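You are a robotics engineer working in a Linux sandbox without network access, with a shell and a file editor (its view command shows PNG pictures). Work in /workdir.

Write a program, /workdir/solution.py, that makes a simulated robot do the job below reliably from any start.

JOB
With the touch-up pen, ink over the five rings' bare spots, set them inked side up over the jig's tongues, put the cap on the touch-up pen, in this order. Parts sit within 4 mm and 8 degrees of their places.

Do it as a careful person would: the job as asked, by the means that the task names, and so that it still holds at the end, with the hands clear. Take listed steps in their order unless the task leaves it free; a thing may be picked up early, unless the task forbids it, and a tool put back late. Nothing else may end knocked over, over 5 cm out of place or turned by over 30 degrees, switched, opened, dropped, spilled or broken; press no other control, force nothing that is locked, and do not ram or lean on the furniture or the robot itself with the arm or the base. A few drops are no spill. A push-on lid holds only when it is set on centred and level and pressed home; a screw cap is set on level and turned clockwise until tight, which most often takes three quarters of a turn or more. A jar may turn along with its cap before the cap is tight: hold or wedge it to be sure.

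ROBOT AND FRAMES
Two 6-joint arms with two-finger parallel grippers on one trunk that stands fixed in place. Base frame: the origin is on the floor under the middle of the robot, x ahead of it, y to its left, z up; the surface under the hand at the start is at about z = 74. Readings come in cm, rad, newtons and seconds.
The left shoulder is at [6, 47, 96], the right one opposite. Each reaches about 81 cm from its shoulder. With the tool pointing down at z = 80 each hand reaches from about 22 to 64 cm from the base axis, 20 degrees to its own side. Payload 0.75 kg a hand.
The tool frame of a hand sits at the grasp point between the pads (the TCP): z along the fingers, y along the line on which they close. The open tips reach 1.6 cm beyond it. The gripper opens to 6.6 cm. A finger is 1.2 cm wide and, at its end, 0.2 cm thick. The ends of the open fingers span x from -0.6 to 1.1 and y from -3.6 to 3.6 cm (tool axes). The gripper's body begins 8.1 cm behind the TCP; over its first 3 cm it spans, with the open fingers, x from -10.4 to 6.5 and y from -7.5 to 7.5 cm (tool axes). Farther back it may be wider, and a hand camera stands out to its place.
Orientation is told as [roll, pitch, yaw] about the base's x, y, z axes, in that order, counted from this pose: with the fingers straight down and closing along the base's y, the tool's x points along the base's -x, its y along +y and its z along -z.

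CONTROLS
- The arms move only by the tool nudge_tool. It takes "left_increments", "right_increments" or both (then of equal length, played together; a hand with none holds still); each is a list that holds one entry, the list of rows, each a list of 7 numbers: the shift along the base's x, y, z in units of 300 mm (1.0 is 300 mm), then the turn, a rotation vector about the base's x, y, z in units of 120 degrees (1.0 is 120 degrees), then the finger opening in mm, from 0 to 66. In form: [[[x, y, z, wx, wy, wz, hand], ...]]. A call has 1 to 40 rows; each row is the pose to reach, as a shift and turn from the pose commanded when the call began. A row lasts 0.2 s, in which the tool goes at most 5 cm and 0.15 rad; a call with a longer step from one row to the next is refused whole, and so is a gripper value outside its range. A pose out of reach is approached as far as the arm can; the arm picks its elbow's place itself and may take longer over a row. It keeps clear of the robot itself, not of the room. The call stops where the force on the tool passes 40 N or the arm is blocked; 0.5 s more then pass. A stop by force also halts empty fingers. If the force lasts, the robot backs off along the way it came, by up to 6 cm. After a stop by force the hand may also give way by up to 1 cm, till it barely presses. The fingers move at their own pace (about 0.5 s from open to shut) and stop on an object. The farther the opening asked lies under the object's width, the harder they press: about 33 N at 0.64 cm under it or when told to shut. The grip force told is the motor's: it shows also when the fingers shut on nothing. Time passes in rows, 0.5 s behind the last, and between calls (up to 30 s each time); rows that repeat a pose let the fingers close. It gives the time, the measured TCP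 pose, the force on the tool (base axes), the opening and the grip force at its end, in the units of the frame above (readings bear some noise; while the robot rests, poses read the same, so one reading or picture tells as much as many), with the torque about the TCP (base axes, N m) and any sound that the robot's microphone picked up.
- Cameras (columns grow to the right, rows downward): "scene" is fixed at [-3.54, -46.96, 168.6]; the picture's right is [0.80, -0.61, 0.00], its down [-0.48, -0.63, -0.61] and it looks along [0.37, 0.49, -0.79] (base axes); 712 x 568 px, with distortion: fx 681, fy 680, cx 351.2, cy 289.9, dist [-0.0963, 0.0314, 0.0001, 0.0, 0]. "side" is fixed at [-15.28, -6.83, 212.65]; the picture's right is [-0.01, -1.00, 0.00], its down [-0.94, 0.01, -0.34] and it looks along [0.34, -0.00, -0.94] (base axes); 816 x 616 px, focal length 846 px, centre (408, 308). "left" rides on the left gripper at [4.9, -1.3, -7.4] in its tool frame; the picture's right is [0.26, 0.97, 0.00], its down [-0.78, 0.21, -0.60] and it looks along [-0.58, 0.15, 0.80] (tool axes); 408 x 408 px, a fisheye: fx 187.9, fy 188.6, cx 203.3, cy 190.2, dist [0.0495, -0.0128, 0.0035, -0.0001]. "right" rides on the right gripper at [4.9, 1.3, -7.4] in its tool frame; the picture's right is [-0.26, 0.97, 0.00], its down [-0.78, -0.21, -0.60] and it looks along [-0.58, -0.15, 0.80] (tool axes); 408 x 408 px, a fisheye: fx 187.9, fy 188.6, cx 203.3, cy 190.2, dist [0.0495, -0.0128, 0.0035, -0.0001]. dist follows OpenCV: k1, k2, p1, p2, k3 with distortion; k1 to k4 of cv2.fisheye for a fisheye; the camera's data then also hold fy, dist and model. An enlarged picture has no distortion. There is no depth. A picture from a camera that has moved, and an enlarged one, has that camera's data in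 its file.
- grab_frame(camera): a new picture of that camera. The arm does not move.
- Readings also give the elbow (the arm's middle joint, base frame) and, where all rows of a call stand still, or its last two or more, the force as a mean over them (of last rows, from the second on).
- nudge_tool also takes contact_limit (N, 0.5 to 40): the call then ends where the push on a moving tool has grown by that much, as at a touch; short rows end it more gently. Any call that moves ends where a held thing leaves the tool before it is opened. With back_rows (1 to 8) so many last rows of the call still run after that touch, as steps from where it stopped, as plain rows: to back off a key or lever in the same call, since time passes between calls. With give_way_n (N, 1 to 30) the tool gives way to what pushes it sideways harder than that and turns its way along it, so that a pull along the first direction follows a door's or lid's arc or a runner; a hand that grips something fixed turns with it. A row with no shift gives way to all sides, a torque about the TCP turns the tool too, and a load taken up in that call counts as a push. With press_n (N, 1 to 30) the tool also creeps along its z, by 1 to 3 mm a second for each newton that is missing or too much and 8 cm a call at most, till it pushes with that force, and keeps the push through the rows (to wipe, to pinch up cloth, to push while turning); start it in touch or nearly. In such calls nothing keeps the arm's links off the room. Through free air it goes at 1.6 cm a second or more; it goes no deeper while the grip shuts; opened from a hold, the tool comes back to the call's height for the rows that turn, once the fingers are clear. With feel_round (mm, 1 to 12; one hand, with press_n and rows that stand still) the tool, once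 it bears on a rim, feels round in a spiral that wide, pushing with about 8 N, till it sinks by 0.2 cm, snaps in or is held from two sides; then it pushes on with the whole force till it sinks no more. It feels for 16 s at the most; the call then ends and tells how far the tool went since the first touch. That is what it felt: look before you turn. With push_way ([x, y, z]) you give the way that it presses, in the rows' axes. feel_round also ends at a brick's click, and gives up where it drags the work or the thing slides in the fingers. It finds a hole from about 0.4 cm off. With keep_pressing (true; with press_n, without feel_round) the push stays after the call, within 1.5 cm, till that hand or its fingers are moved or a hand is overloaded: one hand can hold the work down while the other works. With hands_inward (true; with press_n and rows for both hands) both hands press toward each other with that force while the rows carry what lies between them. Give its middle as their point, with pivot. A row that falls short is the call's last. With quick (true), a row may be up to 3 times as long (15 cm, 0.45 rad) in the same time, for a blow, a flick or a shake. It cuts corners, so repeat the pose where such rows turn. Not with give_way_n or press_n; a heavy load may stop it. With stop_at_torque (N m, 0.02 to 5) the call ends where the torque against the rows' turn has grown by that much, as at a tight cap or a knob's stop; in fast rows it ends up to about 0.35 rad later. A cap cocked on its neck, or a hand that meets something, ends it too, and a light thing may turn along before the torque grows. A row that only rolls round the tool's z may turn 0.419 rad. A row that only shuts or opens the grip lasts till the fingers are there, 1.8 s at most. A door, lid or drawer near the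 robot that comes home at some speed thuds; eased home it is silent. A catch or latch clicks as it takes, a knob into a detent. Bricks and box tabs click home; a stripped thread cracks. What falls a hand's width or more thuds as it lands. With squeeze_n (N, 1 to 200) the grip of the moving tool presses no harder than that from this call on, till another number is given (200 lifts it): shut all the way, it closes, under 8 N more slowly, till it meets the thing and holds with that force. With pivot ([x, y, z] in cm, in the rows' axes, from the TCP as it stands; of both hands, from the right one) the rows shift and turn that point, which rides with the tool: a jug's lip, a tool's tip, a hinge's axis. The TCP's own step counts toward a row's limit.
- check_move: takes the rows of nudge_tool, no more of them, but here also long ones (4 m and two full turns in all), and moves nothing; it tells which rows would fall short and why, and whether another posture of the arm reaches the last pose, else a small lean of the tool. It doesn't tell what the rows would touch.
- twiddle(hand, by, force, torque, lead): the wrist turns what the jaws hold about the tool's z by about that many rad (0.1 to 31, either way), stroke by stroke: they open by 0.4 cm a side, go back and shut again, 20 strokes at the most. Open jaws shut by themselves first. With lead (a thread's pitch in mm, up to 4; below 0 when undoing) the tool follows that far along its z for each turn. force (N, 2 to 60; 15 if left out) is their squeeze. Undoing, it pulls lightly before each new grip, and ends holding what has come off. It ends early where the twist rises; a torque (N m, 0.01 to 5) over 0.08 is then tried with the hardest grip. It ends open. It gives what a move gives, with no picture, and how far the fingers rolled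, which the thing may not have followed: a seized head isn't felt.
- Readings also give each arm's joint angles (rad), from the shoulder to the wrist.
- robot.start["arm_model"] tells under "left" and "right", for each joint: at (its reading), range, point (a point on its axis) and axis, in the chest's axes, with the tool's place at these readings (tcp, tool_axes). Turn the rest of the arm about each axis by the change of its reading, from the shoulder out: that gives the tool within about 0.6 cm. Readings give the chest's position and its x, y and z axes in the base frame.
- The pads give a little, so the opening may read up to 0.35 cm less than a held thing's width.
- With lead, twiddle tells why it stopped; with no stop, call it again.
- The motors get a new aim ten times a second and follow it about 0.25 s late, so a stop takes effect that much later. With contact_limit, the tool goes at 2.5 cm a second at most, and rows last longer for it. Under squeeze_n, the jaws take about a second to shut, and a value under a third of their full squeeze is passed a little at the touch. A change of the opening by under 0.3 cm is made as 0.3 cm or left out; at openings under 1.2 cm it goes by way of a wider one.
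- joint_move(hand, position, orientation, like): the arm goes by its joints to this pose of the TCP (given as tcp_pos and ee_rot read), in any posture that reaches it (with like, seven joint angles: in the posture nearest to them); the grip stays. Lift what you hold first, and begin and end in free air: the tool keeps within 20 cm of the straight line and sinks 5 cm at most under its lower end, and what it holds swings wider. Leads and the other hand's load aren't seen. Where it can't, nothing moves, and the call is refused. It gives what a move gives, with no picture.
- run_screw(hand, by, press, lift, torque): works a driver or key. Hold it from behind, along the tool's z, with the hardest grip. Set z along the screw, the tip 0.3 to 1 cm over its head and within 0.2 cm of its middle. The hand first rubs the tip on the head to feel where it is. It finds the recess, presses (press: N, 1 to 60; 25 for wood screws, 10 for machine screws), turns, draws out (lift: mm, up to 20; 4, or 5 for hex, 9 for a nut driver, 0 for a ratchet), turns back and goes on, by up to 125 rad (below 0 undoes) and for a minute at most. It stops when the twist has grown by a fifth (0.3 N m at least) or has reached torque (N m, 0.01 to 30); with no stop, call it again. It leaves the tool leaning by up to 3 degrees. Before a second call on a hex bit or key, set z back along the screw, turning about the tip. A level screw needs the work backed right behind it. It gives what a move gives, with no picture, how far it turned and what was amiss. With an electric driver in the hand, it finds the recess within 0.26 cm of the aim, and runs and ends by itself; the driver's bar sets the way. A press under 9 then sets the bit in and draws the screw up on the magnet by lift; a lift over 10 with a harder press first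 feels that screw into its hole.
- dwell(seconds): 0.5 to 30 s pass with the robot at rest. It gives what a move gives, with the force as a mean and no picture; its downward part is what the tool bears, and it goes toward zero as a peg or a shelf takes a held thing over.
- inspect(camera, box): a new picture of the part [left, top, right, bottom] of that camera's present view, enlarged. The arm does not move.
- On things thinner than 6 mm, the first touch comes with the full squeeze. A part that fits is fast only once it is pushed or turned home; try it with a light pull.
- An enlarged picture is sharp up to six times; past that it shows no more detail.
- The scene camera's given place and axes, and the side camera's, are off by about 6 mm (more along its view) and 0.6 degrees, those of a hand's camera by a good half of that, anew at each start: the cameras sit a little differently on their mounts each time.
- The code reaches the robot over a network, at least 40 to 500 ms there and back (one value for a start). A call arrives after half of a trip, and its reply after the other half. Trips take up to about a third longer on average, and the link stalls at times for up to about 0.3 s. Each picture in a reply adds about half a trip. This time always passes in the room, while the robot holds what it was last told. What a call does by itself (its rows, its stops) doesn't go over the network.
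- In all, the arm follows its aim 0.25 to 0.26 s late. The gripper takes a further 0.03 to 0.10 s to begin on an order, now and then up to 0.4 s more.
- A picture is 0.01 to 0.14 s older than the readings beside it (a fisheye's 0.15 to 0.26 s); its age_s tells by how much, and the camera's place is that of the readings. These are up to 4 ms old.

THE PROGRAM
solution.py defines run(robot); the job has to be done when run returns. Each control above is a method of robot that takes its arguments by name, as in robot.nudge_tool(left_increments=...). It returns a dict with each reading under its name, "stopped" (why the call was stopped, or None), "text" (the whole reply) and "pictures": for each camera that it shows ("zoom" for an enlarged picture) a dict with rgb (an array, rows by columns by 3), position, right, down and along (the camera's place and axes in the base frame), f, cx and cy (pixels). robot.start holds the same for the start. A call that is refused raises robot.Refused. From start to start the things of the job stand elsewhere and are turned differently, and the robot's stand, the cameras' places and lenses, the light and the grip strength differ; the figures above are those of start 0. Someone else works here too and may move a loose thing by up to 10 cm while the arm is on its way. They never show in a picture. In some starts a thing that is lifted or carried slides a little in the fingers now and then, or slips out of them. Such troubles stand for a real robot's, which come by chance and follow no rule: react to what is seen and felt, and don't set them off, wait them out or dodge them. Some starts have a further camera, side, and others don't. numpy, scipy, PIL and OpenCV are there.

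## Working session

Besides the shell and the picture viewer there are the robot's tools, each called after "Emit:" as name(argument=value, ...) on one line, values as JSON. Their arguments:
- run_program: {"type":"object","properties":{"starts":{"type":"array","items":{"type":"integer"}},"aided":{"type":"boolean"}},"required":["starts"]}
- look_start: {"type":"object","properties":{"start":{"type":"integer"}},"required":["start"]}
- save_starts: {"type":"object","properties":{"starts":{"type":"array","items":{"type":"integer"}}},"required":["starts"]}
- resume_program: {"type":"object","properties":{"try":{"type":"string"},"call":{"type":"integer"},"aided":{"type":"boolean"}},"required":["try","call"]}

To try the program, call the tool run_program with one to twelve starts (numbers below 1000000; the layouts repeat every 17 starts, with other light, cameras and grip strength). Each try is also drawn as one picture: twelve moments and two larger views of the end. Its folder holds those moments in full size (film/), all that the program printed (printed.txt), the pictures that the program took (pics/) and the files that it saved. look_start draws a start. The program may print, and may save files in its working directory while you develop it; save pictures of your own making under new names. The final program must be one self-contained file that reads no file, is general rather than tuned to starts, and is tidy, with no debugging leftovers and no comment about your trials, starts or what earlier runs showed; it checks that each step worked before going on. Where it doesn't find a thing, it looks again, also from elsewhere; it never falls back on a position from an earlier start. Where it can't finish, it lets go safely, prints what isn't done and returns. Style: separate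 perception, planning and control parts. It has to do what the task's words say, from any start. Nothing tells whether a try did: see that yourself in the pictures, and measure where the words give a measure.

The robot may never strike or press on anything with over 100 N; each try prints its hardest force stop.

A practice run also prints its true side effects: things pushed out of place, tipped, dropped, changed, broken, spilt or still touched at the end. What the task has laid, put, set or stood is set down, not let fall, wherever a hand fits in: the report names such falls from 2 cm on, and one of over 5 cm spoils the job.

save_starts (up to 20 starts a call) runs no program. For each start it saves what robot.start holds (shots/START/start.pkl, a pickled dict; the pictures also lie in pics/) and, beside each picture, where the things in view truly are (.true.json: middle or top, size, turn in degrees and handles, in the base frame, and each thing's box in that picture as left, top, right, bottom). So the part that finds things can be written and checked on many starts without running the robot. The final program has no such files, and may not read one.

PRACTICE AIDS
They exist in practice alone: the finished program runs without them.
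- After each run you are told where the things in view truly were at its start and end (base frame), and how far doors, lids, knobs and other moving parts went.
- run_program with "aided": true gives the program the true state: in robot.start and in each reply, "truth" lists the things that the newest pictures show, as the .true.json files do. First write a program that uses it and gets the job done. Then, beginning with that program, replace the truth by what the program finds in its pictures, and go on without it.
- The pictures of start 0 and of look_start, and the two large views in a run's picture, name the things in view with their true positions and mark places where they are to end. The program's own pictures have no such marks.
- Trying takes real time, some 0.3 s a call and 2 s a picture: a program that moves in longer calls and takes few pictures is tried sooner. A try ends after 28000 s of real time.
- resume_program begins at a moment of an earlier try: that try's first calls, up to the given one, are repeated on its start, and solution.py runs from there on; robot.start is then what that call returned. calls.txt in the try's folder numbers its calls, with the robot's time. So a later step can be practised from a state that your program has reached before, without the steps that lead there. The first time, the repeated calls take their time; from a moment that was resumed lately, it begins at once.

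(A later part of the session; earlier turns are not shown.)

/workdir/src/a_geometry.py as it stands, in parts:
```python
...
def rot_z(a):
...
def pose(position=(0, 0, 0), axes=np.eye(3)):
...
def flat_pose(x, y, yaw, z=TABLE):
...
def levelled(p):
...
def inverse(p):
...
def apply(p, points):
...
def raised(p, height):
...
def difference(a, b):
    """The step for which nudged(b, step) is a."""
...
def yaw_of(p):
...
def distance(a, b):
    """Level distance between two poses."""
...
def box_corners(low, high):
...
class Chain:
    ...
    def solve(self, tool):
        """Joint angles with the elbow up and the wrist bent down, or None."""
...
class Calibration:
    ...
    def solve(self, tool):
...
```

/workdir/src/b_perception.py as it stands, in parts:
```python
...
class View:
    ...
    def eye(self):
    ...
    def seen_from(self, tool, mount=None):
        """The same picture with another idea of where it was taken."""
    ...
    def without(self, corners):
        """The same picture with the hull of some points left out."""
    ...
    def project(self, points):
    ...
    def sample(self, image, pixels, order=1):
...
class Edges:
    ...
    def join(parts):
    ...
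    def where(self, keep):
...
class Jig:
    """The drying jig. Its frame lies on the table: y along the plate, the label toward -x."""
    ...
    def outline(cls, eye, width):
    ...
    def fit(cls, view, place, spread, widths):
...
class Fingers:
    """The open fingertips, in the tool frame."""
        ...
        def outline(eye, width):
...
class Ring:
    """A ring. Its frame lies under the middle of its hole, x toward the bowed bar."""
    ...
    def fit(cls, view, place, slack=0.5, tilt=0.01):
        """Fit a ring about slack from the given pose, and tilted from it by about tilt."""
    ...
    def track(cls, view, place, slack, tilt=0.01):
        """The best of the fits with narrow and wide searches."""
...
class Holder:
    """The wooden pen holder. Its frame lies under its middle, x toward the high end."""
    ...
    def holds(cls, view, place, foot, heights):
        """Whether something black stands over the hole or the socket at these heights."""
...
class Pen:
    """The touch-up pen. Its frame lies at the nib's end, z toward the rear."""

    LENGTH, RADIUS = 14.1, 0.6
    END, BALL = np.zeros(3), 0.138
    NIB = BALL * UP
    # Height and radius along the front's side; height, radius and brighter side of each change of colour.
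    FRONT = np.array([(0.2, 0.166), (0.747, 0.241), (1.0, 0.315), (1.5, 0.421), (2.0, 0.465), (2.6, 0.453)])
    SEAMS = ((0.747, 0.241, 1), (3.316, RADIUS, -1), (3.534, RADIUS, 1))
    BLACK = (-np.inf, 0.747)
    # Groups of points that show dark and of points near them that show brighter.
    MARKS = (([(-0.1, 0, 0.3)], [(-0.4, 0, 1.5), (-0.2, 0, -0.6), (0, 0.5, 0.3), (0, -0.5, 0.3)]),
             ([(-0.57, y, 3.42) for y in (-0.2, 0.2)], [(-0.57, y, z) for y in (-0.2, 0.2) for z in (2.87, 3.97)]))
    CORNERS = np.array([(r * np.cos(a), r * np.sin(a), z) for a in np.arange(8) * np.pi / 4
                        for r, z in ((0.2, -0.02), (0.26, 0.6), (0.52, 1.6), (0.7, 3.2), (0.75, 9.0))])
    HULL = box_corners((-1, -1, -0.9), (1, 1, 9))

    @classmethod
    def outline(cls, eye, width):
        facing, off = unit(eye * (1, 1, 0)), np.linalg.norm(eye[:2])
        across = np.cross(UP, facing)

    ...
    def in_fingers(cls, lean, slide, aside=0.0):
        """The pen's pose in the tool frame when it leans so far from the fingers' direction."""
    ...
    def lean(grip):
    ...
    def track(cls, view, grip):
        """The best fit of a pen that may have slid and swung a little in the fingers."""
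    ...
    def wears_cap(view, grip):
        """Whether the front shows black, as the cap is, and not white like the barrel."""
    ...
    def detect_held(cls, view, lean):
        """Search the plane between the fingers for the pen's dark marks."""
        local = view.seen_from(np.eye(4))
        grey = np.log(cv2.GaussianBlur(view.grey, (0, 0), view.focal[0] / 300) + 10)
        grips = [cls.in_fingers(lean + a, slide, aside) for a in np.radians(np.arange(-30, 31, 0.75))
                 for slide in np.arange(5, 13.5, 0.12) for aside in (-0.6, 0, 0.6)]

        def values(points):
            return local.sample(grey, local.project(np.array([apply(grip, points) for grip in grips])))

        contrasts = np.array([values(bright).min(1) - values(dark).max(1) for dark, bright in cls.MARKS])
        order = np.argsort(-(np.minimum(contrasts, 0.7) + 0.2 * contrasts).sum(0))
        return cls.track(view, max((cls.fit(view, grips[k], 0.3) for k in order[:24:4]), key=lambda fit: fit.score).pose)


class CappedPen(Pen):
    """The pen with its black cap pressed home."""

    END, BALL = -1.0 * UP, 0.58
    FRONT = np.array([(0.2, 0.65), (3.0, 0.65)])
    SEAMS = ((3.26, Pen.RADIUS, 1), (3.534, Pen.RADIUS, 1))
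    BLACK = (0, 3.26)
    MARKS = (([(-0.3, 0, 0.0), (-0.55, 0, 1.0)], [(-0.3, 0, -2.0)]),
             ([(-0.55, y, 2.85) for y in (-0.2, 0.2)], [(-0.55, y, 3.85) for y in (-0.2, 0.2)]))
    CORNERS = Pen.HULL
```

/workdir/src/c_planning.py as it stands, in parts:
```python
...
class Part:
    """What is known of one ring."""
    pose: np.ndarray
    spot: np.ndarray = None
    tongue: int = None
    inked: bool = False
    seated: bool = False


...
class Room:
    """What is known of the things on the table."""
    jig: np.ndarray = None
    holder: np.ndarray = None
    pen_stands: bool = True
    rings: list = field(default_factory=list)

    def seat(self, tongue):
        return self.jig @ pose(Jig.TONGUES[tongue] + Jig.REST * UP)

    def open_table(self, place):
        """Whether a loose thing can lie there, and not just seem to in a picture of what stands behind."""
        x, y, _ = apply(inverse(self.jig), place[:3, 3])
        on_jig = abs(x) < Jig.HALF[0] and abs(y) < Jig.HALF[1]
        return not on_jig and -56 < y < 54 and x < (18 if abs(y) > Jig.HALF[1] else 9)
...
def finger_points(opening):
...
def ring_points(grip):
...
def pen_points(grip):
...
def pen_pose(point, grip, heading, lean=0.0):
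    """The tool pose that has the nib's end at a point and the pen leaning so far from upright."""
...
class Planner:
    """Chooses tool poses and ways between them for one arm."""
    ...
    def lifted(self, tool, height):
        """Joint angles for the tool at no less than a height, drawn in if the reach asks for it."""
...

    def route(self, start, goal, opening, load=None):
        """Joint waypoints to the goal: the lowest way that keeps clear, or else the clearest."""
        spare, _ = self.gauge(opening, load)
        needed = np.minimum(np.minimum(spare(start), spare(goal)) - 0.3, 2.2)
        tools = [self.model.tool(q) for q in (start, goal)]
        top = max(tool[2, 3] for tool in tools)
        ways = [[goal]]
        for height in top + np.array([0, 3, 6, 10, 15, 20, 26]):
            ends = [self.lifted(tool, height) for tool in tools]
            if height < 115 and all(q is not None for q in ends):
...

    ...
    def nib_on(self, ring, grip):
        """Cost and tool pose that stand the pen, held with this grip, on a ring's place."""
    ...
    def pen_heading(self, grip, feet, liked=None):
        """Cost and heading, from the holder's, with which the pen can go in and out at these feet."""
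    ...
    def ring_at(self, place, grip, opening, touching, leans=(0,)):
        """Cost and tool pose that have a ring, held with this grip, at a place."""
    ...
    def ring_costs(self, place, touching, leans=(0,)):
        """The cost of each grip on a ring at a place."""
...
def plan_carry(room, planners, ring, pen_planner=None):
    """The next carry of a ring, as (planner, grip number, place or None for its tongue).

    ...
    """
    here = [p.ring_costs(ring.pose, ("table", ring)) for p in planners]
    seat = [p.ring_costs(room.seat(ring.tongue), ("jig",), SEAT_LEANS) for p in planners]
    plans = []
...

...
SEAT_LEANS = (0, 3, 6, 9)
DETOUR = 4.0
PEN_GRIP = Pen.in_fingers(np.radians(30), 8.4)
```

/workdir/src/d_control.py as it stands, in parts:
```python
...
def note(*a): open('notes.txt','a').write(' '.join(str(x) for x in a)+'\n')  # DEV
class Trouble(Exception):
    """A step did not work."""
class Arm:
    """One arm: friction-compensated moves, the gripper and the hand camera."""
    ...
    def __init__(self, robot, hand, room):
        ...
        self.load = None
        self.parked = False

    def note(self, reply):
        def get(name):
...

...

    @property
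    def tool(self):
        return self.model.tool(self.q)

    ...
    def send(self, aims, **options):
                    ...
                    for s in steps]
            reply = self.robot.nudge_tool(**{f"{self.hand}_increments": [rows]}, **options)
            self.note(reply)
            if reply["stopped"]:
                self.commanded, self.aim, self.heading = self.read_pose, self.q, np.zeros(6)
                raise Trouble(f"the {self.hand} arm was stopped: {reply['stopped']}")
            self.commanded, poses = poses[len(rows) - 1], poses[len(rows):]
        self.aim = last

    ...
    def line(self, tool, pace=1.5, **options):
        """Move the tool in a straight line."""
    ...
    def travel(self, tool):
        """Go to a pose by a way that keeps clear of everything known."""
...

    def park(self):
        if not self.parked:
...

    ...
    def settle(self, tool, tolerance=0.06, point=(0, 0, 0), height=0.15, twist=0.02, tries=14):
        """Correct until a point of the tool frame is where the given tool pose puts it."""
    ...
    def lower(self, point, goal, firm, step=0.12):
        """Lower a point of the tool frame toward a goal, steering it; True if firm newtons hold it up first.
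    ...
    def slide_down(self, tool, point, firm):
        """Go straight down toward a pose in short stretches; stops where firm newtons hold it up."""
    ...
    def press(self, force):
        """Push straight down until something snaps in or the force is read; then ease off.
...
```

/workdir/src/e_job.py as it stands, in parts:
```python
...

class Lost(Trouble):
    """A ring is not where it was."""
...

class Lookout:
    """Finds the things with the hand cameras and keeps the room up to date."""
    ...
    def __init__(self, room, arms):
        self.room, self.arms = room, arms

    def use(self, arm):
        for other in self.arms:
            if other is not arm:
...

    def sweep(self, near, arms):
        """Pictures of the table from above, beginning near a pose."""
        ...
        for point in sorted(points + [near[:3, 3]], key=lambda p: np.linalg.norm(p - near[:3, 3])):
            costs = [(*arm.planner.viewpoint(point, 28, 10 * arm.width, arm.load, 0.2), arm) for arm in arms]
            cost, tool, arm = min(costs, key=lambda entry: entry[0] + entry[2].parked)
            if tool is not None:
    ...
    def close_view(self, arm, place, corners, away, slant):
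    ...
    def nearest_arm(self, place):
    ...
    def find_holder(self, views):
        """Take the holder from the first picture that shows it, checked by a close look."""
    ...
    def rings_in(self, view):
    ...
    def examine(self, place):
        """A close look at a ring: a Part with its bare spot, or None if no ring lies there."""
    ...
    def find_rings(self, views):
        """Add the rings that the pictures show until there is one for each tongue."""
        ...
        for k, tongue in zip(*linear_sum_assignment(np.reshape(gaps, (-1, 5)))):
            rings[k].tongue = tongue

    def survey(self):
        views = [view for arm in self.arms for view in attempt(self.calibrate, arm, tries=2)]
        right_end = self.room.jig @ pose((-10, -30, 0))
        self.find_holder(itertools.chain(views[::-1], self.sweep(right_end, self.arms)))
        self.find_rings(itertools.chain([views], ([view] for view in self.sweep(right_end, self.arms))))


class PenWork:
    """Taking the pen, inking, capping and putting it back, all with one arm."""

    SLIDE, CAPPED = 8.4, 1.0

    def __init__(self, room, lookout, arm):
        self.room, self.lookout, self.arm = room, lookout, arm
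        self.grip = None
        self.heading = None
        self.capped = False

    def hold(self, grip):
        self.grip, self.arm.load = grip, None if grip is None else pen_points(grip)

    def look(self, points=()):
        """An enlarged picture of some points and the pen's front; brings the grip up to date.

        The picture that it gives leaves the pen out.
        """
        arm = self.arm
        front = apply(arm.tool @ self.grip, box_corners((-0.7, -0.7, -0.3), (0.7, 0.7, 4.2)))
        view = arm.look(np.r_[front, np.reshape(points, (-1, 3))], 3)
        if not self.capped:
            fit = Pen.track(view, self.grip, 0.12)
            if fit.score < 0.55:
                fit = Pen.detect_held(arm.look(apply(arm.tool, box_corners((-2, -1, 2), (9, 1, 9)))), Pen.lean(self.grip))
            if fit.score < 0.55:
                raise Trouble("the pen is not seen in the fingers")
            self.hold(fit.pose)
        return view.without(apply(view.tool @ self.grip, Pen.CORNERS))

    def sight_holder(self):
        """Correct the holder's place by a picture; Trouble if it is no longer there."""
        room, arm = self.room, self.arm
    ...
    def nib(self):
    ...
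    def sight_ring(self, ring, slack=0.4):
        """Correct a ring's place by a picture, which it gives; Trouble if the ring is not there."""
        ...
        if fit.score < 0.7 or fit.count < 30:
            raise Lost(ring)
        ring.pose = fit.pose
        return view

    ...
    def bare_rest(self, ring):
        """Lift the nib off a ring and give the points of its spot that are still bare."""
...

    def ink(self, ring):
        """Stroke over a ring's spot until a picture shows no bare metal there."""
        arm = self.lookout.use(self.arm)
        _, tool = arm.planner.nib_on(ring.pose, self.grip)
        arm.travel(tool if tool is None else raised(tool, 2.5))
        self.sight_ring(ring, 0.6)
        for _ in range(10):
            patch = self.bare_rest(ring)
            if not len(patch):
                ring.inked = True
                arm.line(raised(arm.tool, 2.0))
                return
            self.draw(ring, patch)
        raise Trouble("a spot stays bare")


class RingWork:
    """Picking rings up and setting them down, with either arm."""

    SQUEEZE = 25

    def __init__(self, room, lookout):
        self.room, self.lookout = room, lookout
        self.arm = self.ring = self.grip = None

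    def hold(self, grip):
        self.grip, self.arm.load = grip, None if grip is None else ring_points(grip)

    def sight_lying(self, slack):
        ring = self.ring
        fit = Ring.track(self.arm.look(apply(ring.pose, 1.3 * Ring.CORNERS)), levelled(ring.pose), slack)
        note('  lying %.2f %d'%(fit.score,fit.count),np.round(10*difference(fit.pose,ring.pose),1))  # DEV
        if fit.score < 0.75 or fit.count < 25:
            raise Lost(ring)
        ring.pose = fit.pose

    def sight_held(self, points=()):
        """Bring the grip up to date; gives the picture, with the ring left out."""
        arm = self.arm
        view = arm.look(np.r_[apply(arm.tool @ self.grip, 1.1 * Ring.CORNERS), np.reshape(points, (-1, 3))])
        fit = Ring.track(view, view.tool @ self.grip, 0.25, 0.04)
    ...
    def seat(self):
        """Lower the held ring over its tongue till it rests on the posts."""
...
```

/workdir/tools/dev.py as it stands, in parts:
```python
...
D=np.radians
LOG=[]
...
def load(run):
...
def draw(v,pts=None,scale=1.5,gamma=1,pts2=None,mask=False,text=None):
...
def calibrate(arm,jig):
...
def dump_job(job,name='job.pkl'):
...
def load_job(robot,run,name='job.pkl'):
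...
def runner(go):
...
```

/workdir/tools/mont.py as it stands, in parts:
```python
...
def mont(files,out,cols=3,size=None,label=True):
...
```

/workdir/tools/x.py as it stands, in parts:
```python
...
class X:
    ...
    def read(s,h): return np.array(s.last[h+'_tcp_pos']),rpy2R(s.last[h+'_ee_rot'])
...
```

```bash
cd /workdir; python - <<'E'
def sub(path,a,b):
    s=open(path).read(); assert s.count(a)==1,(path,a,s.count(a)); open(path,'w').write(s.replace(a,b))
p='src/b_perception.py'
sub(p,"([(0, 0, 0.35)], [(0, 0, 1.3), (0, 0, -0.5), (0, 0.5, 0.3), (0, -0.5, 0.3)])","([(-0.1, 0, 0.3)], [(-0.4, 0, 1.5), (-0.2, 0, -0.6), (0, 0.5, 0.3), (0, -0.5, 0.3)])")
sub(p,"[(-0.55, y, 3.42) for y in (-0.2, 0.2)], [(-0.55, y, z) for y in (-0.2, 0.2) for z in (2.87, 3.97)]","[(-0.57, y, 3.42) for y in (-0.2, 0.2)], [(-0.57, y, z) for y in (-0.2, 0.2) for z in (2.87, 3.97)]")
E
python /tmp/t.py | head -4
cat > /tmp/t3.py <<'E'
import sys; sys.path.insert(0,'/workdir/tools')
from dev import *
L=load('028_start0')['log']
from collections import Counter
print(Counter(e['tag'] for e in L))
job=load_job(None,'025_start0','survey.pkl'); room=job.room
ims=[]
for k,e in enumerate(L):
    if e['tag'].endswith('seat') and 'sight' not in e['tag']:
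        v=e['view']; t=int(np.argmin([distance(room.seat(j),v.tool) for j in range(5)])); S=room.seat(t)
        f=Ring.track(v,S,.3,.05); print(k,t,'%.2f %d'%(f.score,f.count),np.round(difference(f.pose,S)*[10,10,10,57,57,57],1))
        if v.opening>0 and len(ims)<10: ims.append(draw(v,apply(f.pose,Ring.outline(apply(inverse(f.pose),v.eye),2).points),scale=.6,gamma=.8))
mont(ims,'/tmp/m.png',5)
E
python /tmp/t3.py
```

```text
031_start0 2 False 0.82/10.8/8.04 0.38/15.7/5.32 0.01
031_start0 3 False 0.81/10.8/8.05 0.32/28.2/7.70 0.01
031_start0 5 False 0.69/10.9/8.09 0.69/10.9/8.07 0.28
031_start0 9 True 0.71/12.1/8.07 0.79/10.7/8.18 0.24
Counter({'carry/pick/sight_lying': 12, 'seat/sight_seat/sight_held': 10, 'run/carry/seat': 10, 'carry/pick/sight_held': 6, 'carry/set_down/sight_held': 1})
5 4 0.84 87 [-0.5 -0.8 -0.2 -0.3  0.1 -0.3]
6 4 0.82 102 [ 0.2 -0.8  0.5 -0.1 -0.7 -0.4]
12 3 0.64 65 [-0.7  0.3  0.4 -0.7 -0.1 -0.6]
13 3 0.75 93 [-1.1  1.1 -0.2  0.1 -0.  -0.7]
19 2 0.92 95 [ 0.9  0.2  1.2  0.2  0.7 -0.1]
20 2 0.81 101 [ 0.5 -0.4  0.5 -0.  -0.7 -0. ]
30 1 0.82 82 [ 1.  -1.   0.7  0.5  0.8  0.4]
31 1 0.75 93 [-0.4 -0.7  0.1  0.  -0.1  0.7]
37 0 0.86 88 [ 0.9 -1.2  0.7  0.4 -0.2  0.3]
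38 0 0.85 105 [ 1.1 -1.9  1.   0.1  0.4 -0. ]
```

View /tmp/m.png

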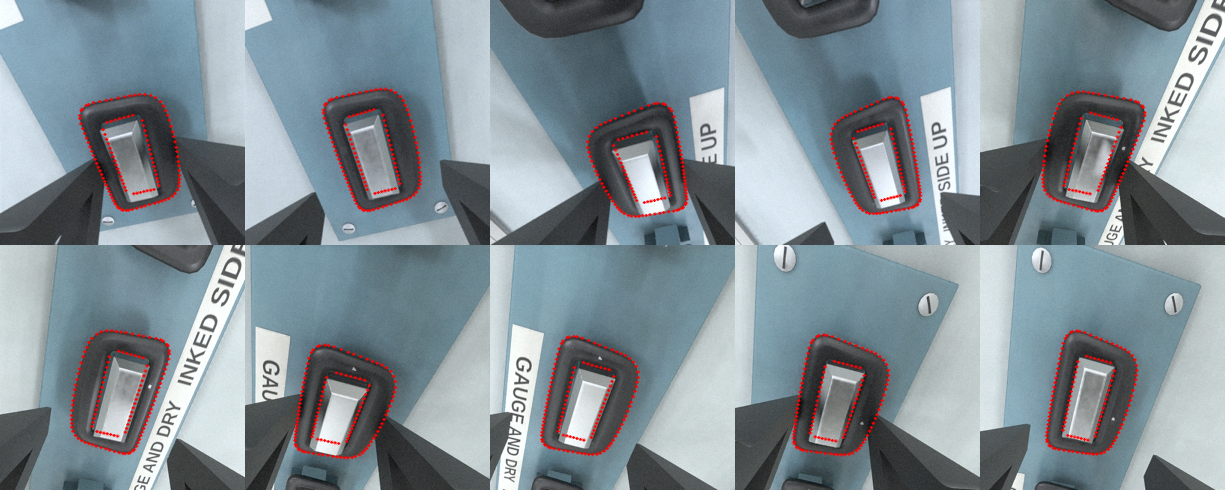

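```bash
cd /workdir; cat > /tmp/t3.py <<'E'
import sys; sys.path.insert(0,'/workdir/tools')
from dev import *
L=load('031_start0')['log']; g=pickle.load(open('runs/031_start0/capped.pkl','rb')).pen.grip
for k in (2,3):
    view=L[k]['view'].seen_from(np.eye(4)); cls=Pen
    P=Pen.track(view,g).pose; print(apply(inverse(P),(0,0,0)),view.focal)
    grey = np.log(cv2.GaussianBlur(view.grey, (0, 0), view.focal[0] / 300) + 10)
    for d,b in Pen.MARKS: print(view.sample(grey,view.project(apply(P,d))),view.sample(grey,view.project(apply(P,b))))
    grips = [cls.in_fingers(Pen.lean(g) + a, slide, aside) for a in np.radians(np.arange(-30, 31, 0.75)) for slide in np.arange(5, 13.5, 0.12) for aside in (-0.6, 0, 0.6)]
    values=lambda points: view.sample(grey, view.project(np.array([apply(grip, points) for grip in grips])))
    c = np.array([values(bright).min(1) - values(dark).max(1) for dark, bright in cls.MARKS])
    order = np.argsort(-(np.minimum(c, 0.7) + 0.2 * c).sum(0))
    for j in order[:24:4]: print('  ',c[:,j],np.degrees(Pen.lean(grips[j])).round(1),apply(inverse(grips[j]),(0,0,0)))
E
python /tmp/t3.py
```

```text
[ 0.29 -0.    8.04] [1102.7 1102.7]
[4.01] [4.66 3.72 4.83 4.95]
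[4.6  4.24] [4.81 5.02 4.8  5.02]
   [ 0.6  -0.04] 14.7 [0.   0.   5.84]
   [ 0.6  -0.06] 9.5 [-0.    0.    6.92]
   [ 0.56 -0.03] 16.2 [-0.   0.   5.6]
   [ 0.55 -0.04] 10.2 [0.   0.   6.68]
   [ 0.52 -0.03] 12.5 [0.  0.  6.2]
   [ 0.51 -0.04] 8.0 [0.   0.   7.28]
[ 0.29 -0.01  8.05] [1102.7 1102.7]
[3.94] [4.57 3.6  4.72 4.86]
[4.1  4.45] [4.67 4.42 4.74 5.02]
   [ 0.68 -0.24] 32.7 [-0.6   0.    7.16]
   [ 0.52 -0.16] -18.3 [ 0.   0.  13.4]
   [0.18 0.13] 29.7 [-0.6   0.   11.24]
   [ 0.44 -0.13] -17.5 [ 0.    0.   12.44]
   [ 0.53 -0.23] 24.5 [-0.    0.    7.88]
   [ 0.41 -0.13] -17.5 [ 0.   0.  12.2]
```

```bash
cd /workdir; python - <<'E'
import re
p='src/b_perception.py'; s=open(p).read()
a=s.index("    # Groups of points that show dark"); b=s.index("    CORNERS = np.array([(r * np.cos(a)")
s=s[:a]+s[b:]
a=s.index("    MARKS = (([(-0.3, 0, 0.0)"); b=s.index("    CORNERS = Pen.HULL")
s=s[:a]+s[b:]
a=s.index('        """Search the plane between the fingers'); b=s.index("class CappedPen")
s=s[:a]+'''        """Search the plane between the fingers for the edges of the pen's black parts."""
        local = view.seen_from(np.eye(4))
        grey = np.log(cv2.GaussianBlur(view.grey, (0, 0), view.focal[0] / 600) + 10)
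        found = []
        for angle in lean + np.radians(np.arange(-30, 31, 0.75)):
            grip = cls.in_fingers(angle, 8.4)
            edges = cls.outline(apply(inverse(grip), local.eye), 2)
            edges = edges.where(edges.bright.any(1))
            shifts = np.array([(x, 0, z) for x in np.arange(-0.6, 0.7, 0.2) for z in np.arange(-5, 3.4, 0.12)])
            bright, dark = (local.project(apply(grip, edges.points + side * edges.bright + shifts[:, None])) for side in (0.1, -0.1))
            contrast = np.clip(local.sample(grey, bright) - local.sample(grey, dark), -0.3, 0.4)
            match = (contrast * local.sample(local.clear, dark, 0)).mean(1)
            found.append((match.max(), grip @ pose(shifts[match.argmax()])))
        fits = [cls.fit(view, grip, 0.2) for _, grip in sorted(found, key=lambda entry: -entry[0])[:10]]
        return cls.track(view, max(fits, key=lambda fit: fit.score).pose)


'''+s[b:]
open(p,'w').write(s)
E
time python /tmp/t.py; cat > /tmp/t3.py <<'E'
import sys,glob; sys.path.insert(0,'/workdir/tools')
from dev import *
for run in ('026_start0','027_start0'):
  L=load(run)['log']; E=[e for e in L if e['tag'].endswith('look')]
  for e in E[::max(1,len(E)//7)]:
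    v=e['view']; a=Pen.detect_held(v,D(20)); b=Pen.track(v,Pen.in_fingers(D(30),8.4))
    print(run,e['tag'][-20:],*['%.2f/%.1f/%.2f'%(f.score,np.degrees(Pen.lean(f.pose)),np.linalg.norm(f.pose[:3,3])) for f in (a,b)])
E
python /tmp/t3.py
```

```text
031_start0 2 False 0.82/10.8/8.04 0.81/10.7/8.02 0.01
031_start0 3 False 0.81/10.8/8.05 0.85/10.7/7.98 0.01
031_start0 5 False 0.69/10.9/8.09 0.69/10.9/8.10 0.27
031_start0 9 True 0.71/12.1/8.07 0.77/10.5/8.09 0.22
031_start0 10 True 0.82/13.3/8.18 0.83/13.3/8.21 0.20
031_start0 12 True 0.81/13.4/8.27 0.86/13.3/8.22 0.12
033_start0 0 True 0.83/13.2/7.87 0.75/13.8/8.39 0.23
030_start0 9 False 0.41/7.9/8.80 0.77/11.6/6.43 0.22
030_start0 10 False 0.44/7.4/7.94 0.76/11.6/6.42 0.22
026_start0 run/take/look 0.85/28.2/8.26 0.85/28.5/8.34
026_start0 rest/sight_ring/look 0.94/28.0/8.24 0.94/28.2/8.30
026_start0 rest/sight_ring/look 0.93/26.3/8.29 0.93/26.6/8.35
026_start0 rest/sight_ring/look 0.86/26.5/8.27 0.82/27.5/8.35
026_start0 rest/sight_ring/look 0.95/25.0/8.29 0.94/25.4/8.22
026_start0 draw/sight_ring/look 0.94/24.5/8.41 0.93/24.8/8.40
026_start0 draw/sight_ring/look 0.92/22.9/8.31 0.66/26.0/8.16
026_start0 draw/sight_ring/look 0.96/18.1/8.19 0.33/30.4/8.14
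027_start0 run/take/look 0.80/29.1/8.59 0.81/29.0/8.52
027_start0 draw/sight_ring/look 0.80/29.2/8.53 0.79/29.5/8.62
027_start0 draw/sight_ring/look 0.87/29.1/8.62 0.83/29.3/8.65
027_start0 ink/sight_ring/look 0.96/27.8/8.55 0.91/28.1/8.52
027_start0 ink/sight_ring/look 0.92/27.7/8.50 0.92/27.8/8.51
027_start0 ink/sight_ring/look 0.90/27.4/8.48 0.91/27.6/8.50
027_start0 draw/sight_ring/look 0.91/27.5/8.76 0.91/27.3/8.53
real	0m9.469s
user	0m9.323s
sys	0m0.342s
```

```bash
cd /workdir; cp src/e_job.py /tmp/e_job_old.py; python - <<'E'
def sub(path,a,b):
    s=open(path).read(); assert s.count(a)==1,(path,a,s.count(a)); open(path,'w').write(s.replace(a,b))
p='src/c_planning.py'
sub(p,'''    """What is known of one ring."""
    pose: np.ndarray
    spot: np.ndarray = None
    tongue: int = None
    inked: bool = False
    seated: bool = False
''','''    """What is known of one ring. It counts as inked when a later look has confirmed the first."""
    pose: np.ndarray
    spot: np.ndarray = None
    tongue: int = None
    lost: bool = False
    staged: bool = False
    clean_looks: int = 0
    seated: bool = False
    failed_grips: list = field(default_factory=list)

    @property
    def inked(self):
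        return self.clean_looks >= 2
''')
sub(p,'''    here = [p.ring_costs(ring.pose, ("table", ring)) for p in planners]
''','''    shunned = 2.0 * np.bincount(ring.failed_grips, minlength=len(Planner.GRIPS)) if ring.failed_grips else 0
    here = [p.ring_costs(ring.pose, ("table", ring)) + shunned for p in planners]
''')
sub(p,'''    def route(self, start''','''    def headroom(self, tool, load):
        """How far the tool has to rise for its fingers and load to be over what stands near."""
        room, top = self.room, Jig.TOP[2]
        if room.holder is None or room.pen_stands and distance(tool, room.holder @ pose(Holder.HOLE)) < 5:
            top = Pen.LENGTH + 2
        elif distance(tool, room.holder) < 9:
            top = Holder.HIGH
        lowest = apply(tool, finger_points(6.6) if load is None else np.r_[finger_points(6.6), load])[:, 2].min()
        return max(TABLE + top + 1 - lowest, 0)

    def route(self, start''')
p='src/d_control.py'
sub(p,'''            reply = self.robot.nudge_tool(**{f"{self.hand}_increments": [rows]}, **options)
''','''            try:
                reply = self.robot.nudge_tool(**{f"{self.hand}_increments": [rows]}, **options)
            except self.robot.Refused as refusal:
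                self.aim = self.chain.solve(self.commanded)
                raise Trouble(f"a move of the {self.hand} arm was refused: {refusal}") from None
''')
sub(p,'''    def park(self):''','''    def rise(self):
        """Go up till the fingers and their load are clear, and inward if the reach asks for it."""
        height = self.planner.headroom(self.tool, self.load)
        q = self.planner.lifted(self.tool, self.tool[2, 3] + height)
        if height > 0.2 and q is not None:
            self.line(self.model.tool(q), 0.9)

    def park(self):''')

s=open('src/e_job.py').read()
a=s.index('class Lost('); b=s.index('class Lookout:')
s=s[:a]+s[b:]
a=s.index('    def survey(self):')
s=s[:a]+'''    def survey(self):
        """Calibrate each arm that is not yet, then find the holder and the rings."""
        room = self.room
        for arm in self.arms:
            if not arm.calibrated:
                self.views += self.calibrate(arm)
                arm.calibrated = True
        views, self.views = self.views, []
        right_end = room.jig @ pose((-10, -30, 0))
        if room.holder is None:
            self.find_holder(itertools.chain(views[::-1], self.sweep(right_end)))
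        self.find_rings(itertools.chain([views], ([view] for view in self.sweep(right_end))))

    def find_holder_again(self, arm):
        last, self.room.holder = self.room.holder, None
        try:
            arm.rise()
            self.find_holder(self.sweep(last))
        except Trouble:
            self.room.holder = last
            raise

    def sits(self, view, tongue):
        """The pose of the ring that rests level round a tongue, or None."""
        seat = self.room.seat(tongue)
        fit = Ring.track(view, seat, 0.3, 0.05)
        miss = difference(fit.pose, seat)
        note('  sits %.2f %d'%(fit.score,fit.count),np.round(miss*[10,10,10,57,57,57],1))  # DEV
        if fit.score > 0.55 and fit.count > 20 and np.linalg.norm(miss[:3]) < 0.55 and np.linalg.norm(miss[3:5]) < 0.09:
            return seat
        return None

    def check_seat(self, ring):
        """Look whether a ring is on its tongue."""
        seat = self.room.seat(ring.tongue)
        ring.seated = self.sits(self.close_view(self.nearest_arm(seat), seat, 2 * Ring.CORNERS, 18, 0.15), ring.tongue) is not None
        ring.lost = not ring.seated
        if ring.seated:
            ring.pose = seat

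    def find_ring_again(self, ring):
        """Search from a ring's last place outward for a ring that is not accounted for."""
        if distance(ring.pose, self.room.seat(ring.tongue)) < 4:
            self.check_seat(ring)
        others = [other.pose for other in self.room.rings if other is not ring]
        for view in self.sweep(ring.pose) if ring.lost else ():
            for place in sorted(self.rings_in(view), key=lambda p: distance(p, ring.pose)):
                part = all(distance(place, other) > 2 for other in others) and self.examine(place)
                if part and (part.spot is not None or ring.spot is not None):
                    ring.pose, ring.lost, ring.staged, ring.failed_grips = part.pose, False, False, []
                    if part.spot is not None:
                        ring.spot, ring.clean_looks = part.spot, 0
                    return
        if ring.lost:
            raise Trouble("a ring was not found again")


class PenWork:
    """Taking the pen, inking, capping and putting it back, all with one arm."""

    SLIDE = 8.4
    CAP_HOME = Holder.SOCKET - CappedPen.END
    FEELS = (0.0, 0.0, 0.2, -0.2, 0.35, -0.35)

    def __init__(self, room, lookout, arm):
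        self.room, self.lookout, self.arm = room, lookout, arm
        self.kind, self.grip, self.heading = Pen, None, None
        self.capped = self.lost = False
        self.presses = self.misses = 0

    def hold(self, grip):
        self.grip, self.arm.load = grip, None if grip is None else pen_points(grip)

    def check_hold(self):
        """Forget a pen that has left the fingers."""
        if self.grip is not None:
            self.arm.grip(0)
            if self.arm.width < 0.6:
                self.room.pen_place, self.lost = self.arm.tool @ self.grip, True
                self.hold(None)

    def look(self, points=(), kinds=()):
        """An enlarged picture of some points and the pen's front; brings the grip up to date.

        The picture that it gives leaves the pen out. Given kinds, it tells which of them is held.
        """
        arm, kinds = self.arm, kinds or [self.kind]
        front = apply(arm.tool @ self.grip @ pose(self.kind.END), box_corners((-0.7, -0.7, -0.3), (0.7, 0.7, 5.0)))
        view = seen = arm.look(np.r_[front, np.reshape(points, (-1, 3))], 3)
        fit = max((kind.track(view, self.grip) for kind in kinds), key=lambda fit: fit.score)
        if fit.score < 0.62:
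            wide = arm.look(apply(arm.tool @ self.grip, box_corners((-3, -1, -4), (3, 1, 7))))
            for found in [kind.detect_held(wide, Pen.lean(self.grip)) for kind in kinds]:
                if found.score > fit.score:
                    fit, seen = found, wide
        note('  pen %.2f lean %.1f'%(fit.score,np.degrees(Pen.lean(fit.pose))),np.round(apply(inverse(fit.pose),(0,0,0)),2),'w',arm.width)  # DEV
        if fit.score < 0.5:
            raise Trouble("the pen is not seen in the fingers")
        self.hold(fit.pose)
        if len(kinds) > 1:
            self.kind = CappedPen if Pen.wears_cap(seen, fit.pose) else Pen
        return view.without(apply(view.tool @ self.grip, self.kind.CORNERS))

    def sight_holder(self):
        """Correct the holder's place by a picture, which it gives; Trouble if it has been moved."""
        room, arm = self.room, self.arm
        view = arm.look(apply(room.holder, 1.1 * Holder.CORNERS))
        if self.grip is not None:
            view = view.without(apply(arm.tool @ self.grip, Pen.HULL))
        fit = max((Holder.fit(view, levelled(room.holder), slack) for slack in (0.3, 0.7, 1.4)), key=lambda fit: fit.score)
        note('  holder %.2f %d'%(fit.score,fit.count),np.round(10*difference(fit.pose,room.holder),1))  # DEV
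        if fit.score < 0.6 or fit.count < 35:
            self.lookout.find_holder_again(arm)
            raise Trouble("the pen holder had moved")
        room.holder = fit.pose
        return view

    def upright(self, point, grip=None):
        """The tool pose that stands the nib's end on a point of the holder's frame."""
        holder = self.room.holder
        return pen_pose(apply(holder, point), self.grip if grip is None else grip, yaw_of(holder) + self.heading)

    def plan_heading(self, grip, feet, liked=None):
        _, self.heading = self.arm.planner.pen_heading(grip, feet, liked)
        if self.heading is None:
            raise Trouble("the pen holder is out of reach")

    def take(self, leans, feet):
        """Draw the pen out of its hole, with the fingers at one of these slants to it."""
        arm, room, foot = self.lookout.use(self.arm), self.room, Holder.HOLE - self.kind.END
        grips = [Pen.in_fingers(np.radians(lean), self.SLIDE) for lean in leans]
        grip = min(grips, key=lambda g: arm.planner.pen_heading(g, feet)[0] + 8 * abs(Pen.lean(g) - Pen.lean(grips[0])))
        self.plan_heading(grip, feet)
        arm.opening = 44.0
        arm.travel(self.upright(foot, grip) @ pose((0, 0, -8)))
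        self.sight_holder()
        arm.line(self.upright(foot, grip) @ pose((0, 0, -0.5)))
        self.sight_holder()
        arm.settle(self.upright(foot, grip), 0.1, height=0.25, twist=0.05)
        arm.grip(0, 5, squeeze_n=200)
        if not 0.7 < arm.width < 1.6:
            self.let_go()
            self.lost, room.pen_place = True, room.holder
            raise Trouble("the fingers did not get the pen")
        room.pen_stands = False
        self.hold(grip)
        arm.line(raised(arm.tool, 8.0), 0.9)
        self.look()

    def take_to_ink(self):
        self.take((30,), [Holder.HOLE])

    def take_to_cap(self):
        self.take((12, 20, 30), [Holder.HOLE, self.CAP_HOME])

    def let_go(self):
        self.arm.grip(44)
        self.hold(None)
        self.arm.line(self.arm.tool @ pose((0, 0, -8)))

    @property
    def end(self):
        return apply(self.grip, self.kind.END)

    def aim_at(self, mouth):
        """Bring the pen's lower end just over a point of the holder's frame."""
        arm = self.lookout.use(self.arm)
        mouth = mouth - self.kind.END
        arm.travel(self.upright(mouth + 2.0 * UP))
        for height in (0.8, 0.4):
            self.look()
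            self.sight_holder()
            arm.line(self.upright(mouth + height * UP))
        arm.settle(self.upright(mouth + 0.3 * UP), 0.08, self.end, 0.2, 0.03)

    def push_toward(self, foot, firm):
        """Move the nib's end down toward a point of the holder's frame; gives how far it stays over it."""
        self.arm.slide_down(self.upright(foot - 0.3 * UP), self.end, firm)
        left = apply(inverse(self.room.holder) @ self.arm.tool, self.grip[:3, 3])[2] - foot[2]
        note('  pushed: left %.2f'%left,self.arm.force)  # DEV
        return left

    def stands(self):
        """Look whether the pen stands in its hole."""
        return Holder.holds(self.sight_holder(), self.room.holder, Holder.HOLE - self.kind.END, (11, 13.5))

    def put_back(self):
        """Stand the pen in its hole. A capped one keeps its heading, so that the clip finds its slot."""
        room, foot = self.room, Holder.HOLE - self.kind.END
        if self.kind is Pen:
            self.plan_heading(self.grip, [foot], self.heading)
        foot = foot + rot_z(self.heading) @ (self.FEELS[self.misses % len(self.FEELS)], 0, 0)
        depth = Holder.HIGH - Holder.HOLE[2]
        self.aim_at(foot + self.kind.END + depth * UP)
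        self.misses += 1
        if self.push_toward(foot + (depth - 2) * UP, 3.0) > 0.4 or self.push_toward(foot, 6.0) > 1.8:
            raise Trouble("the pen did not go into its hole")
        self.let_go()
        self.misses, room.pen_stands = 0, True
        if not self.stands():
            self.lost, room.pen_place = True, room.holder
            raise Trouble("the pen does not stand in its holder")

    def cap(self):
        """Push the pen into the cap, which stands open end up in its socket, till it snaps home."""
        arm = self.arm
        if self.kind is Pen:
            self.plan_heading(self.grip, [Holder.HOLE, self.CAP_HOME], self.heading)
        self.aim_at(Holder.SOCKET + (Holder.CAP_LENGTH if self.kind is Pen else Holder.LOW - Holder.SOCKET[2]) * UP)
        arm.heard = ""
        if self.push_toward(self.CAP_HOME, 3.0) > 0.8:
            raise Trouble("the pen did not go into its cap")
        tool = arm.tool
        arm.press(24)
        self.presses += 1
        if "snap" in arm.heard:
            self.kind, self.capped = CappedPen, True
        arm.line(raised(tool, 7.0), 0.9)
        self.look(kinds=[Pen, CappedPen])
        self.capped = self.kind is CappedPen and (self.capped or self.presses > 1)
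        if not self.capped:
            raise Trouble("the cap did not snap home")

    def find_again(self):
        """Find a pen that has left the fingers."""
        arm, room = self.arm, self.room
        arm.opening = 44.0
        self.lookout.close_view(arm, room.holder, Holder.CORNERS, 30, 0.5)
        room.pen_stands = self.stands()
        if not room.pen_stands:
            raise Trouble("the pen was not found again")
        self.lost = False

'''+s[s.index('    @property\n    def nib(self):'):s.index('    def ink(self, ring):')]+'''    def ink(self, ring):
        """Stroke over a ring's spot until a picture shows no bare metal there."""
        arm = self.lookout.use(self.arm)
        _, tool = arm.planner.nib_on(ring.pose, self.grip)
        if tool is None:
            ring.staged = False
            raise Trouble("the pen does not reach a ring")
        arm.travel(raised(tool, 2.5))
        self.sight_ring(ring, 0.6)
        for _ in range(10):
            patch = self.bare_rest(ring)
            if not len(patch):
                ring.clean_looks += 1
                arm.line(raised(arm.tool, 2.0))
                return
            ring.clean_looks = 0
            self.draw(ring, patch)
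        raise Trouble("a spot stays bare")


class RingWork:
    """Picking rings up and setting them down, with either arm."""

    SQUEEZE = 25

    def __init__(self, room, lookout):
        self.room, self.lookout = room, lookout
        self.arm = self.ring = self.grip = self.place = self.taken_at = None
        self.tries = 0

    def hold(self, grip):
        self.grip, self.arm.load = grip, None if grip is None else ring_points(grip)

    def check_hold(self):
        """Forget a ring that has left the fingers."""
        if self.grip is not None:
            self.arm.grip(0)
            if self.arm.width < 2.0:
                self.forget(TABLE)
                self.ring.lost = True

    def forget(self, height):
        below = self.arm.tool @ self.grip
        self.ring.pose = flat_pose(*below[:2, 3], yaw_of(below), height)
        self.hold(None)

    def sight_lying(self, slack):
        ring = self.ring
        fit = Ring.track(self.arm.look(apply(ring.pose, 1.3 * Ring.CORNERS)), levelled(ring.pose), slack)
        note('  lying %.2f %d'%(fit.score,fit.count),np.round(10*difference(fit.pose,ring.pose),1))  # DEV
        if fit.score < 0.75 or fit.count < 25:
            ring.lost = True
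            raise Trouble("a ring is not where it was")
        ring.pose = fit.pose

    def sight_held(self, points=()):
        """Bring the grip up to date; gives the picture, with the ring left out."""
        arm = self.arm
        view = arm.look(np.r_[apply(arm.tool @ self.grip, 1.1 * Ring.CORNERS), np.reshape(points, (-1, 3))])
        fit = Ring.track(view, view.tool @ self.grip, 0.25, 0.04)
        note('  held %.2f %d'%(fit.score,fit.count),np.round(difference(fit.pose,view.tool @ self.grip)*[10,10,10,57,57,57],1),arm.width)  # DEV
        if fit.score < 0.6 or fit.count < 20:
            raise Trouble("the ring is not seen in the fingers")
        self.hold(inverse(view.tool) @ fit.pose)
        return view.without(apply(fit.pose, 1.08 * Ring.CORNERS))

    def pick(self, arm, ring, number, place):
        """Take a ring by two opposite sides, in order to bring it to a place or else to its tongue."""
        self.arm, self.ring, self.place, self.tries = self.lookout.use(arm), ring, place, 0
        _, grip, arm.opening = Planner.GRIPS[number]
        ring.failed_grips.append(number)
        arm.travel(raised(levelled(ring.pose) @ inverse(grip), 3.0))
        self.sight_lying(0.5)
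        arm.line(raised(ring.pose @ inverse(grip), 1.1))
        self.sight_lying(0.3)
        tool = ring.pose @ inverse(grip)
        tips = apply(tool, Fingers.TIPS)
        arm.settle(raised(tool, 0.7), 0.12, Fingers.TIPS, 0.3, 0.04)
        arm.lower(Fingers.TIPS, tips - 0.4 * UP, 2.0)
        note('  pick',number,np.round(10*(apply(arm.tool,Fingers.TIPS)-tips),1),arm.force)  # DEV
        if apply(arm.tool, Fingers.TIPS)[2] > tips[2] + 0.35:
            raise Trouble("the fingers did not get down beside a ring")
        opening = arm.opening
        arm.grip(0, 5, squeeze_n=self.SQUEEZE)
        if abs(arm.width - np.ptp(apply(grip, Ring.CORNERS)[:, 1])) > 0.55:
            arm.grip(opening)
            raise Trouble("the fingers did not get a ring")
        self.hold(grip)
        self.taken_at = arm.tool
        arm.line(raised(arm.tool, 2.0), 0.9)
        self.sight_held()

    def deliver(self):
        self.tries += 1
        if self.tries > 3:
            self.give_back()
        elif self.place is None:
            self.seat()
        else:
            self.set_down()

    def give_back(self):
        """Lay the held ring down where it was taken, by touch alone."""
        self.arm.travel(raised(self.taken_at, 4.0))
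        self.arm.lower(Fingers.TIPS, apply(self.taken_at, Fingers.TIPS), 2.0, 0.2)
        self.ring.lost = True
        self.let_go(TABLE)

    def set_down(self):
        """Lay the held ring on the table."""
        arm, ring, place = self.arm, self.ring, self.place
        arm.travel(raised(place @ inverse(self.grip), 2.5))
        self.sight_held()
        arm.line(raised(place @ inverse(self.grip), 0.6))
        arm.lower(self.grip[:3, 3], place[:3, 3] - 0.5 * UP, 2.0, 0.15)
        self.let_go(TABLE)
        self.sight_lying(0.5)
        ring.staged, ring.failed_grips = True, []

    def let_go(self, height):
        arm = self.arm
        self.forget(height)
        arm.grip(10 * arm.width + 12)
        arm.line(raised(arm.tool, 3.5), 0.9)

    def sight_seat(self):
        """The ring's seat and how the ring is held, from one picture."""
        room, tongue = self.room, self.ring.tongue
        view = self.sight_held(apply(room.jig, Jig.TONGUES[tongue] + box_corners((-4, -9, 0), (4, 9, 3))))
        fit = Jig.fit(view, room.jig, np.r_[[0.25] * 3, [0.004] * 3], (8, 4, 2.5, 2))
        seat = fit.pose @ inverse(room.jig) @ room.seat(tongue)
        note('  seat %.2f %d'%(fit.score,fit.count),np.round(10*difference(seat,room.seat(tongue)),1))  # DEV
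        return seat if fit.score > 0.55 else room.seat(tongue)

    def seat(self):
        """Lower the held ring over its tongue till it rests on the posts."""
        arm, ring = self.arm, self.ring
        seat = self.room.seat(ring.tongue)
        _, tool = arm.planner.ring_at(seat, self.grip, 10 * arm.width, ("jig",), SEAT_LEANS)
        arm.travel(tool if tool is None else raised(tool, 3.0))
        leaning = inverse(seat) @ tool @ self.grip
        over = Jig.TOP[2] - Jig.REST
        seat = self.sight_seat()
        arm.line(raised(seat @ leaning @ inverse(self.grip), over + 0.6))
        seat = self.sight_seat()
        arm.settle(raised(seat @ leaning @ inverse(self.grip), over + 0.3), 0.08, self.grip[:3, 3], 0.2, 0.02)
        arm.lower(self.grip[:3, 3], seat[:3, 3] - 0.6 * UP, 3.0, 0.15)
        note('  down',np.round(difference(arm.tool@self.grip,seat)*[10,10,10,57,57,57],1),arm.force)  # DEV
        if (arm.tool @ self.grip)[2, 3] > seat[2, 3] + 0.4 + 2 * np.linalg.norm(leaning[:2, 2]):
            raise Trouble("a ring did not go down over its tongue")
        ring.lost = True
        self.let_go(seat[2, 3])
        if self.lookout.sits(arm.look(apply(seat, 1.5 * Ring.CORNERS)), ring.tongue) is None:
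            raise Trouble("a ring does not rest on its seat")
        ring.seated, ring.lost = True, False


class Job:
    """Does whichever step the state of things asks for, and tries again after trouble."""

    MOST_STEPS, MOST_TROUBLES, MOST_IN_A_ROW = 160, 30, 8

    def __init__(self, robot):
        self.room = Room()
        self.arms = [Arm(robot, hand, self.room) for hand in HANDS]
        self.lookout = Lookout(self.room, self.arms)
        self.pen = PenWork(self.room, self.lookout, self.arms[1])
        self.hands = RingWork(self.room, self.lookout)

    def fetch(self, ring, pen_planner=None):
        """Pick a ring up for its next stage: its tongue, or a better place on the table."""
        plan = plan_carry(self.room, [arm.planner for arm in self.arms], ring, pen_planner)
        if plan is None:
            ring.lost = True
            raise Trouble("a ring is out of reach")
        planner, number, place = plan
        note('  plan',ring.tongue,planner is self.arms[0].planner and 'left' or 'right',number,None if place is None else place[:2,3])  # DEV
        self.hands.pick(next(arm for arm in self.arms if arm.planner is planner), ring, number, place)

    def stage(self, ring):
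        """See to it that a ring lies where the pen reaches it."""
        pen = self.pen
        if pen.arm.planner.nib_on(ring.pose, PEN_GRIP if pen.grip is None else pen.grip)[0] <= DETOUR:
            ring.staged = True
        elif pen.grip is not None:
            pen.put_back()
        else:
            self.fetch(ring, pen.arm.planner)

    def next_step(self):
        """The next step and what it works on; empty when the job is done."""
        room, pen = self.room, self.pen
        if len(room.rings) < len(Jig.TONGUES):
            return self.lookout.survey,
        if self.hands.grip is not None:
            return self.hands.deliver,
        if pen.lost:
            return pen.find_again,
        for ring in room.rings:
            if ring.lost or ring.spot is None:
                ring.lost = True
                return self.lookout.find_ring_again, ring
        bare = sorted((ring for ring in room.rings if not ring.inked), key=lambda ring: ring.clean_looks)
        for ring in bare:
            if not ring.staged:
                return self.stage, ring
        if bare:
            return (pen.take_to_ink,) if pen.grip is None else (pen.ink, bare[0])
        for ring in room.rings:
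            if not ring.seated:
                return (self.fetch, ring) if pen.grip is None else (pen.put_back,)
        if not pen.capped:
            return (pen.take_to_cap,) if pen.grip is None else (pen.cap,)
        return () if pen.grip is None else (pen.put_back,)

    def recover(self):
        """Find out what the hands still hold and bring them into free air."""
        self.hands.check_hold()
        self.pen.check_hold()
        for arm in self.arms:
            if not arm.parked:
                arm.rise()

    def work(self):
        troubles = in_a_row = 0
        for _ in range(self.MOST_STEPS):
            try:
                if in_a_row:
                    self.recover()
                step = self.next_step()
                if not step or troubles > self.MOST_TROUBLES or in_a_row > self.MOST_IN_A_ROW:
                    return
                self.log(step)  # DEV
                step[0](*step[1:])
                in_a_row = 0
            except Trouble as trouble:
                print(f"Trying again: {trouble}.")
                note('TROUBLE',trouble)  # DEV
                troubles, in_a_row = troubles + 1, in_a_row + 1

    def finish(self):
        """Empty the hands, park the arms and tell what is left undone."""
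        pen, rings = self.pen, self.room.rings
        for _ in range(3):
            try:
                self.recover()
                if self.hands.grip is not None:
                    self.hands.give_back()
                if pen.grip is not None:
                    pen.put_back()
                for arm in self.arms:
                    arm.park()
                break
            except Trouble as trouble:
                print(f"While clearing up: {trouble}.")
        count = len(Jig.TONGUES)
        checks = {f"{count - sum(ring.inked for ring in rings)} rings not inked": sum(ring.inked for ring in rings) == count,
                  f"{count - sum(ring.seated for ring in rings)} rings not on the jig": sum(ring.seated for ring in rings) == count,
                  "the pen not capped": pen.capped, "the pen not in its holder": self.room.pen_stands and not pen.lost}
        undone = [text for text, done in checks.items() if not done]
        print("Not done: " + ", ".join(undone) + "." if undone else "Done.")


def run(robot):
    job = Job(robot)
    try:
        job.work()
    finally:
        job.finish()
'''
s=s.replace('''        self.room, self.arms = room, arms

    def use''','''        self.room, self.arms = room, arms
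        self.views = []

    def use''')
s=s.replace("def sweep(self, near, arms):","def sweep(self, near):").replace("for arm in arms]\n            cost, tool, arm","for arm in self.arms]\n            cost, tool, arm")
s=s.replace("            raise Lost(ring)\n        ring.pose = fit.pose\n        return view","            ring.lost = True\n            raise Trouble(\"a ring is not where it was\")\n        ring.pose = fit.pose\n        return view")
s=s.replace('''            rings[k].tongue = tongue
''','''            rings[k].tongue = tongue
        if len(rings) < len(Jig.TONGUES):
            raise Trouble("not all rings were found")
''')
open('src/e_job.py','w').write(s)
sub('src/d_control.py',"        self.parked = False\n\n    def note","        self.parked = self.calibrated = False\n\n    def note")
sub('src/c_planning.py',"    pen_stands: bool = True\n","    pen_stands: bool = True\n    pen_place: np.ndarray = None\n")
E
grep -n "Lost\|attempt" src/*.py; cat >> tools/dev.py <<'E'

JOBS=[]
def log(self,step):
    arm=max(self.arms,key=lambda a:a.reply.get('time_s',0))
    note('STEP',step[0].__name__,*[r.tongue for r in step[1:]],'t',arm.reply.get('time_s'),'look',len(LOG))
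    JOBS[:]=[self]
    if step[0].__name__!='survey' and not os.path.exists('survey.pkl'): dump_job(self,'survey.pkl')
import os
Job.log=log
E
cat > tools/exp.py <<'E'
from dev import *
import e_job
run=runner(e_job.run)
E
python -c "
import sys; sys.path.insert(0,'tools'); import exp"
```

```text
(no output)
```

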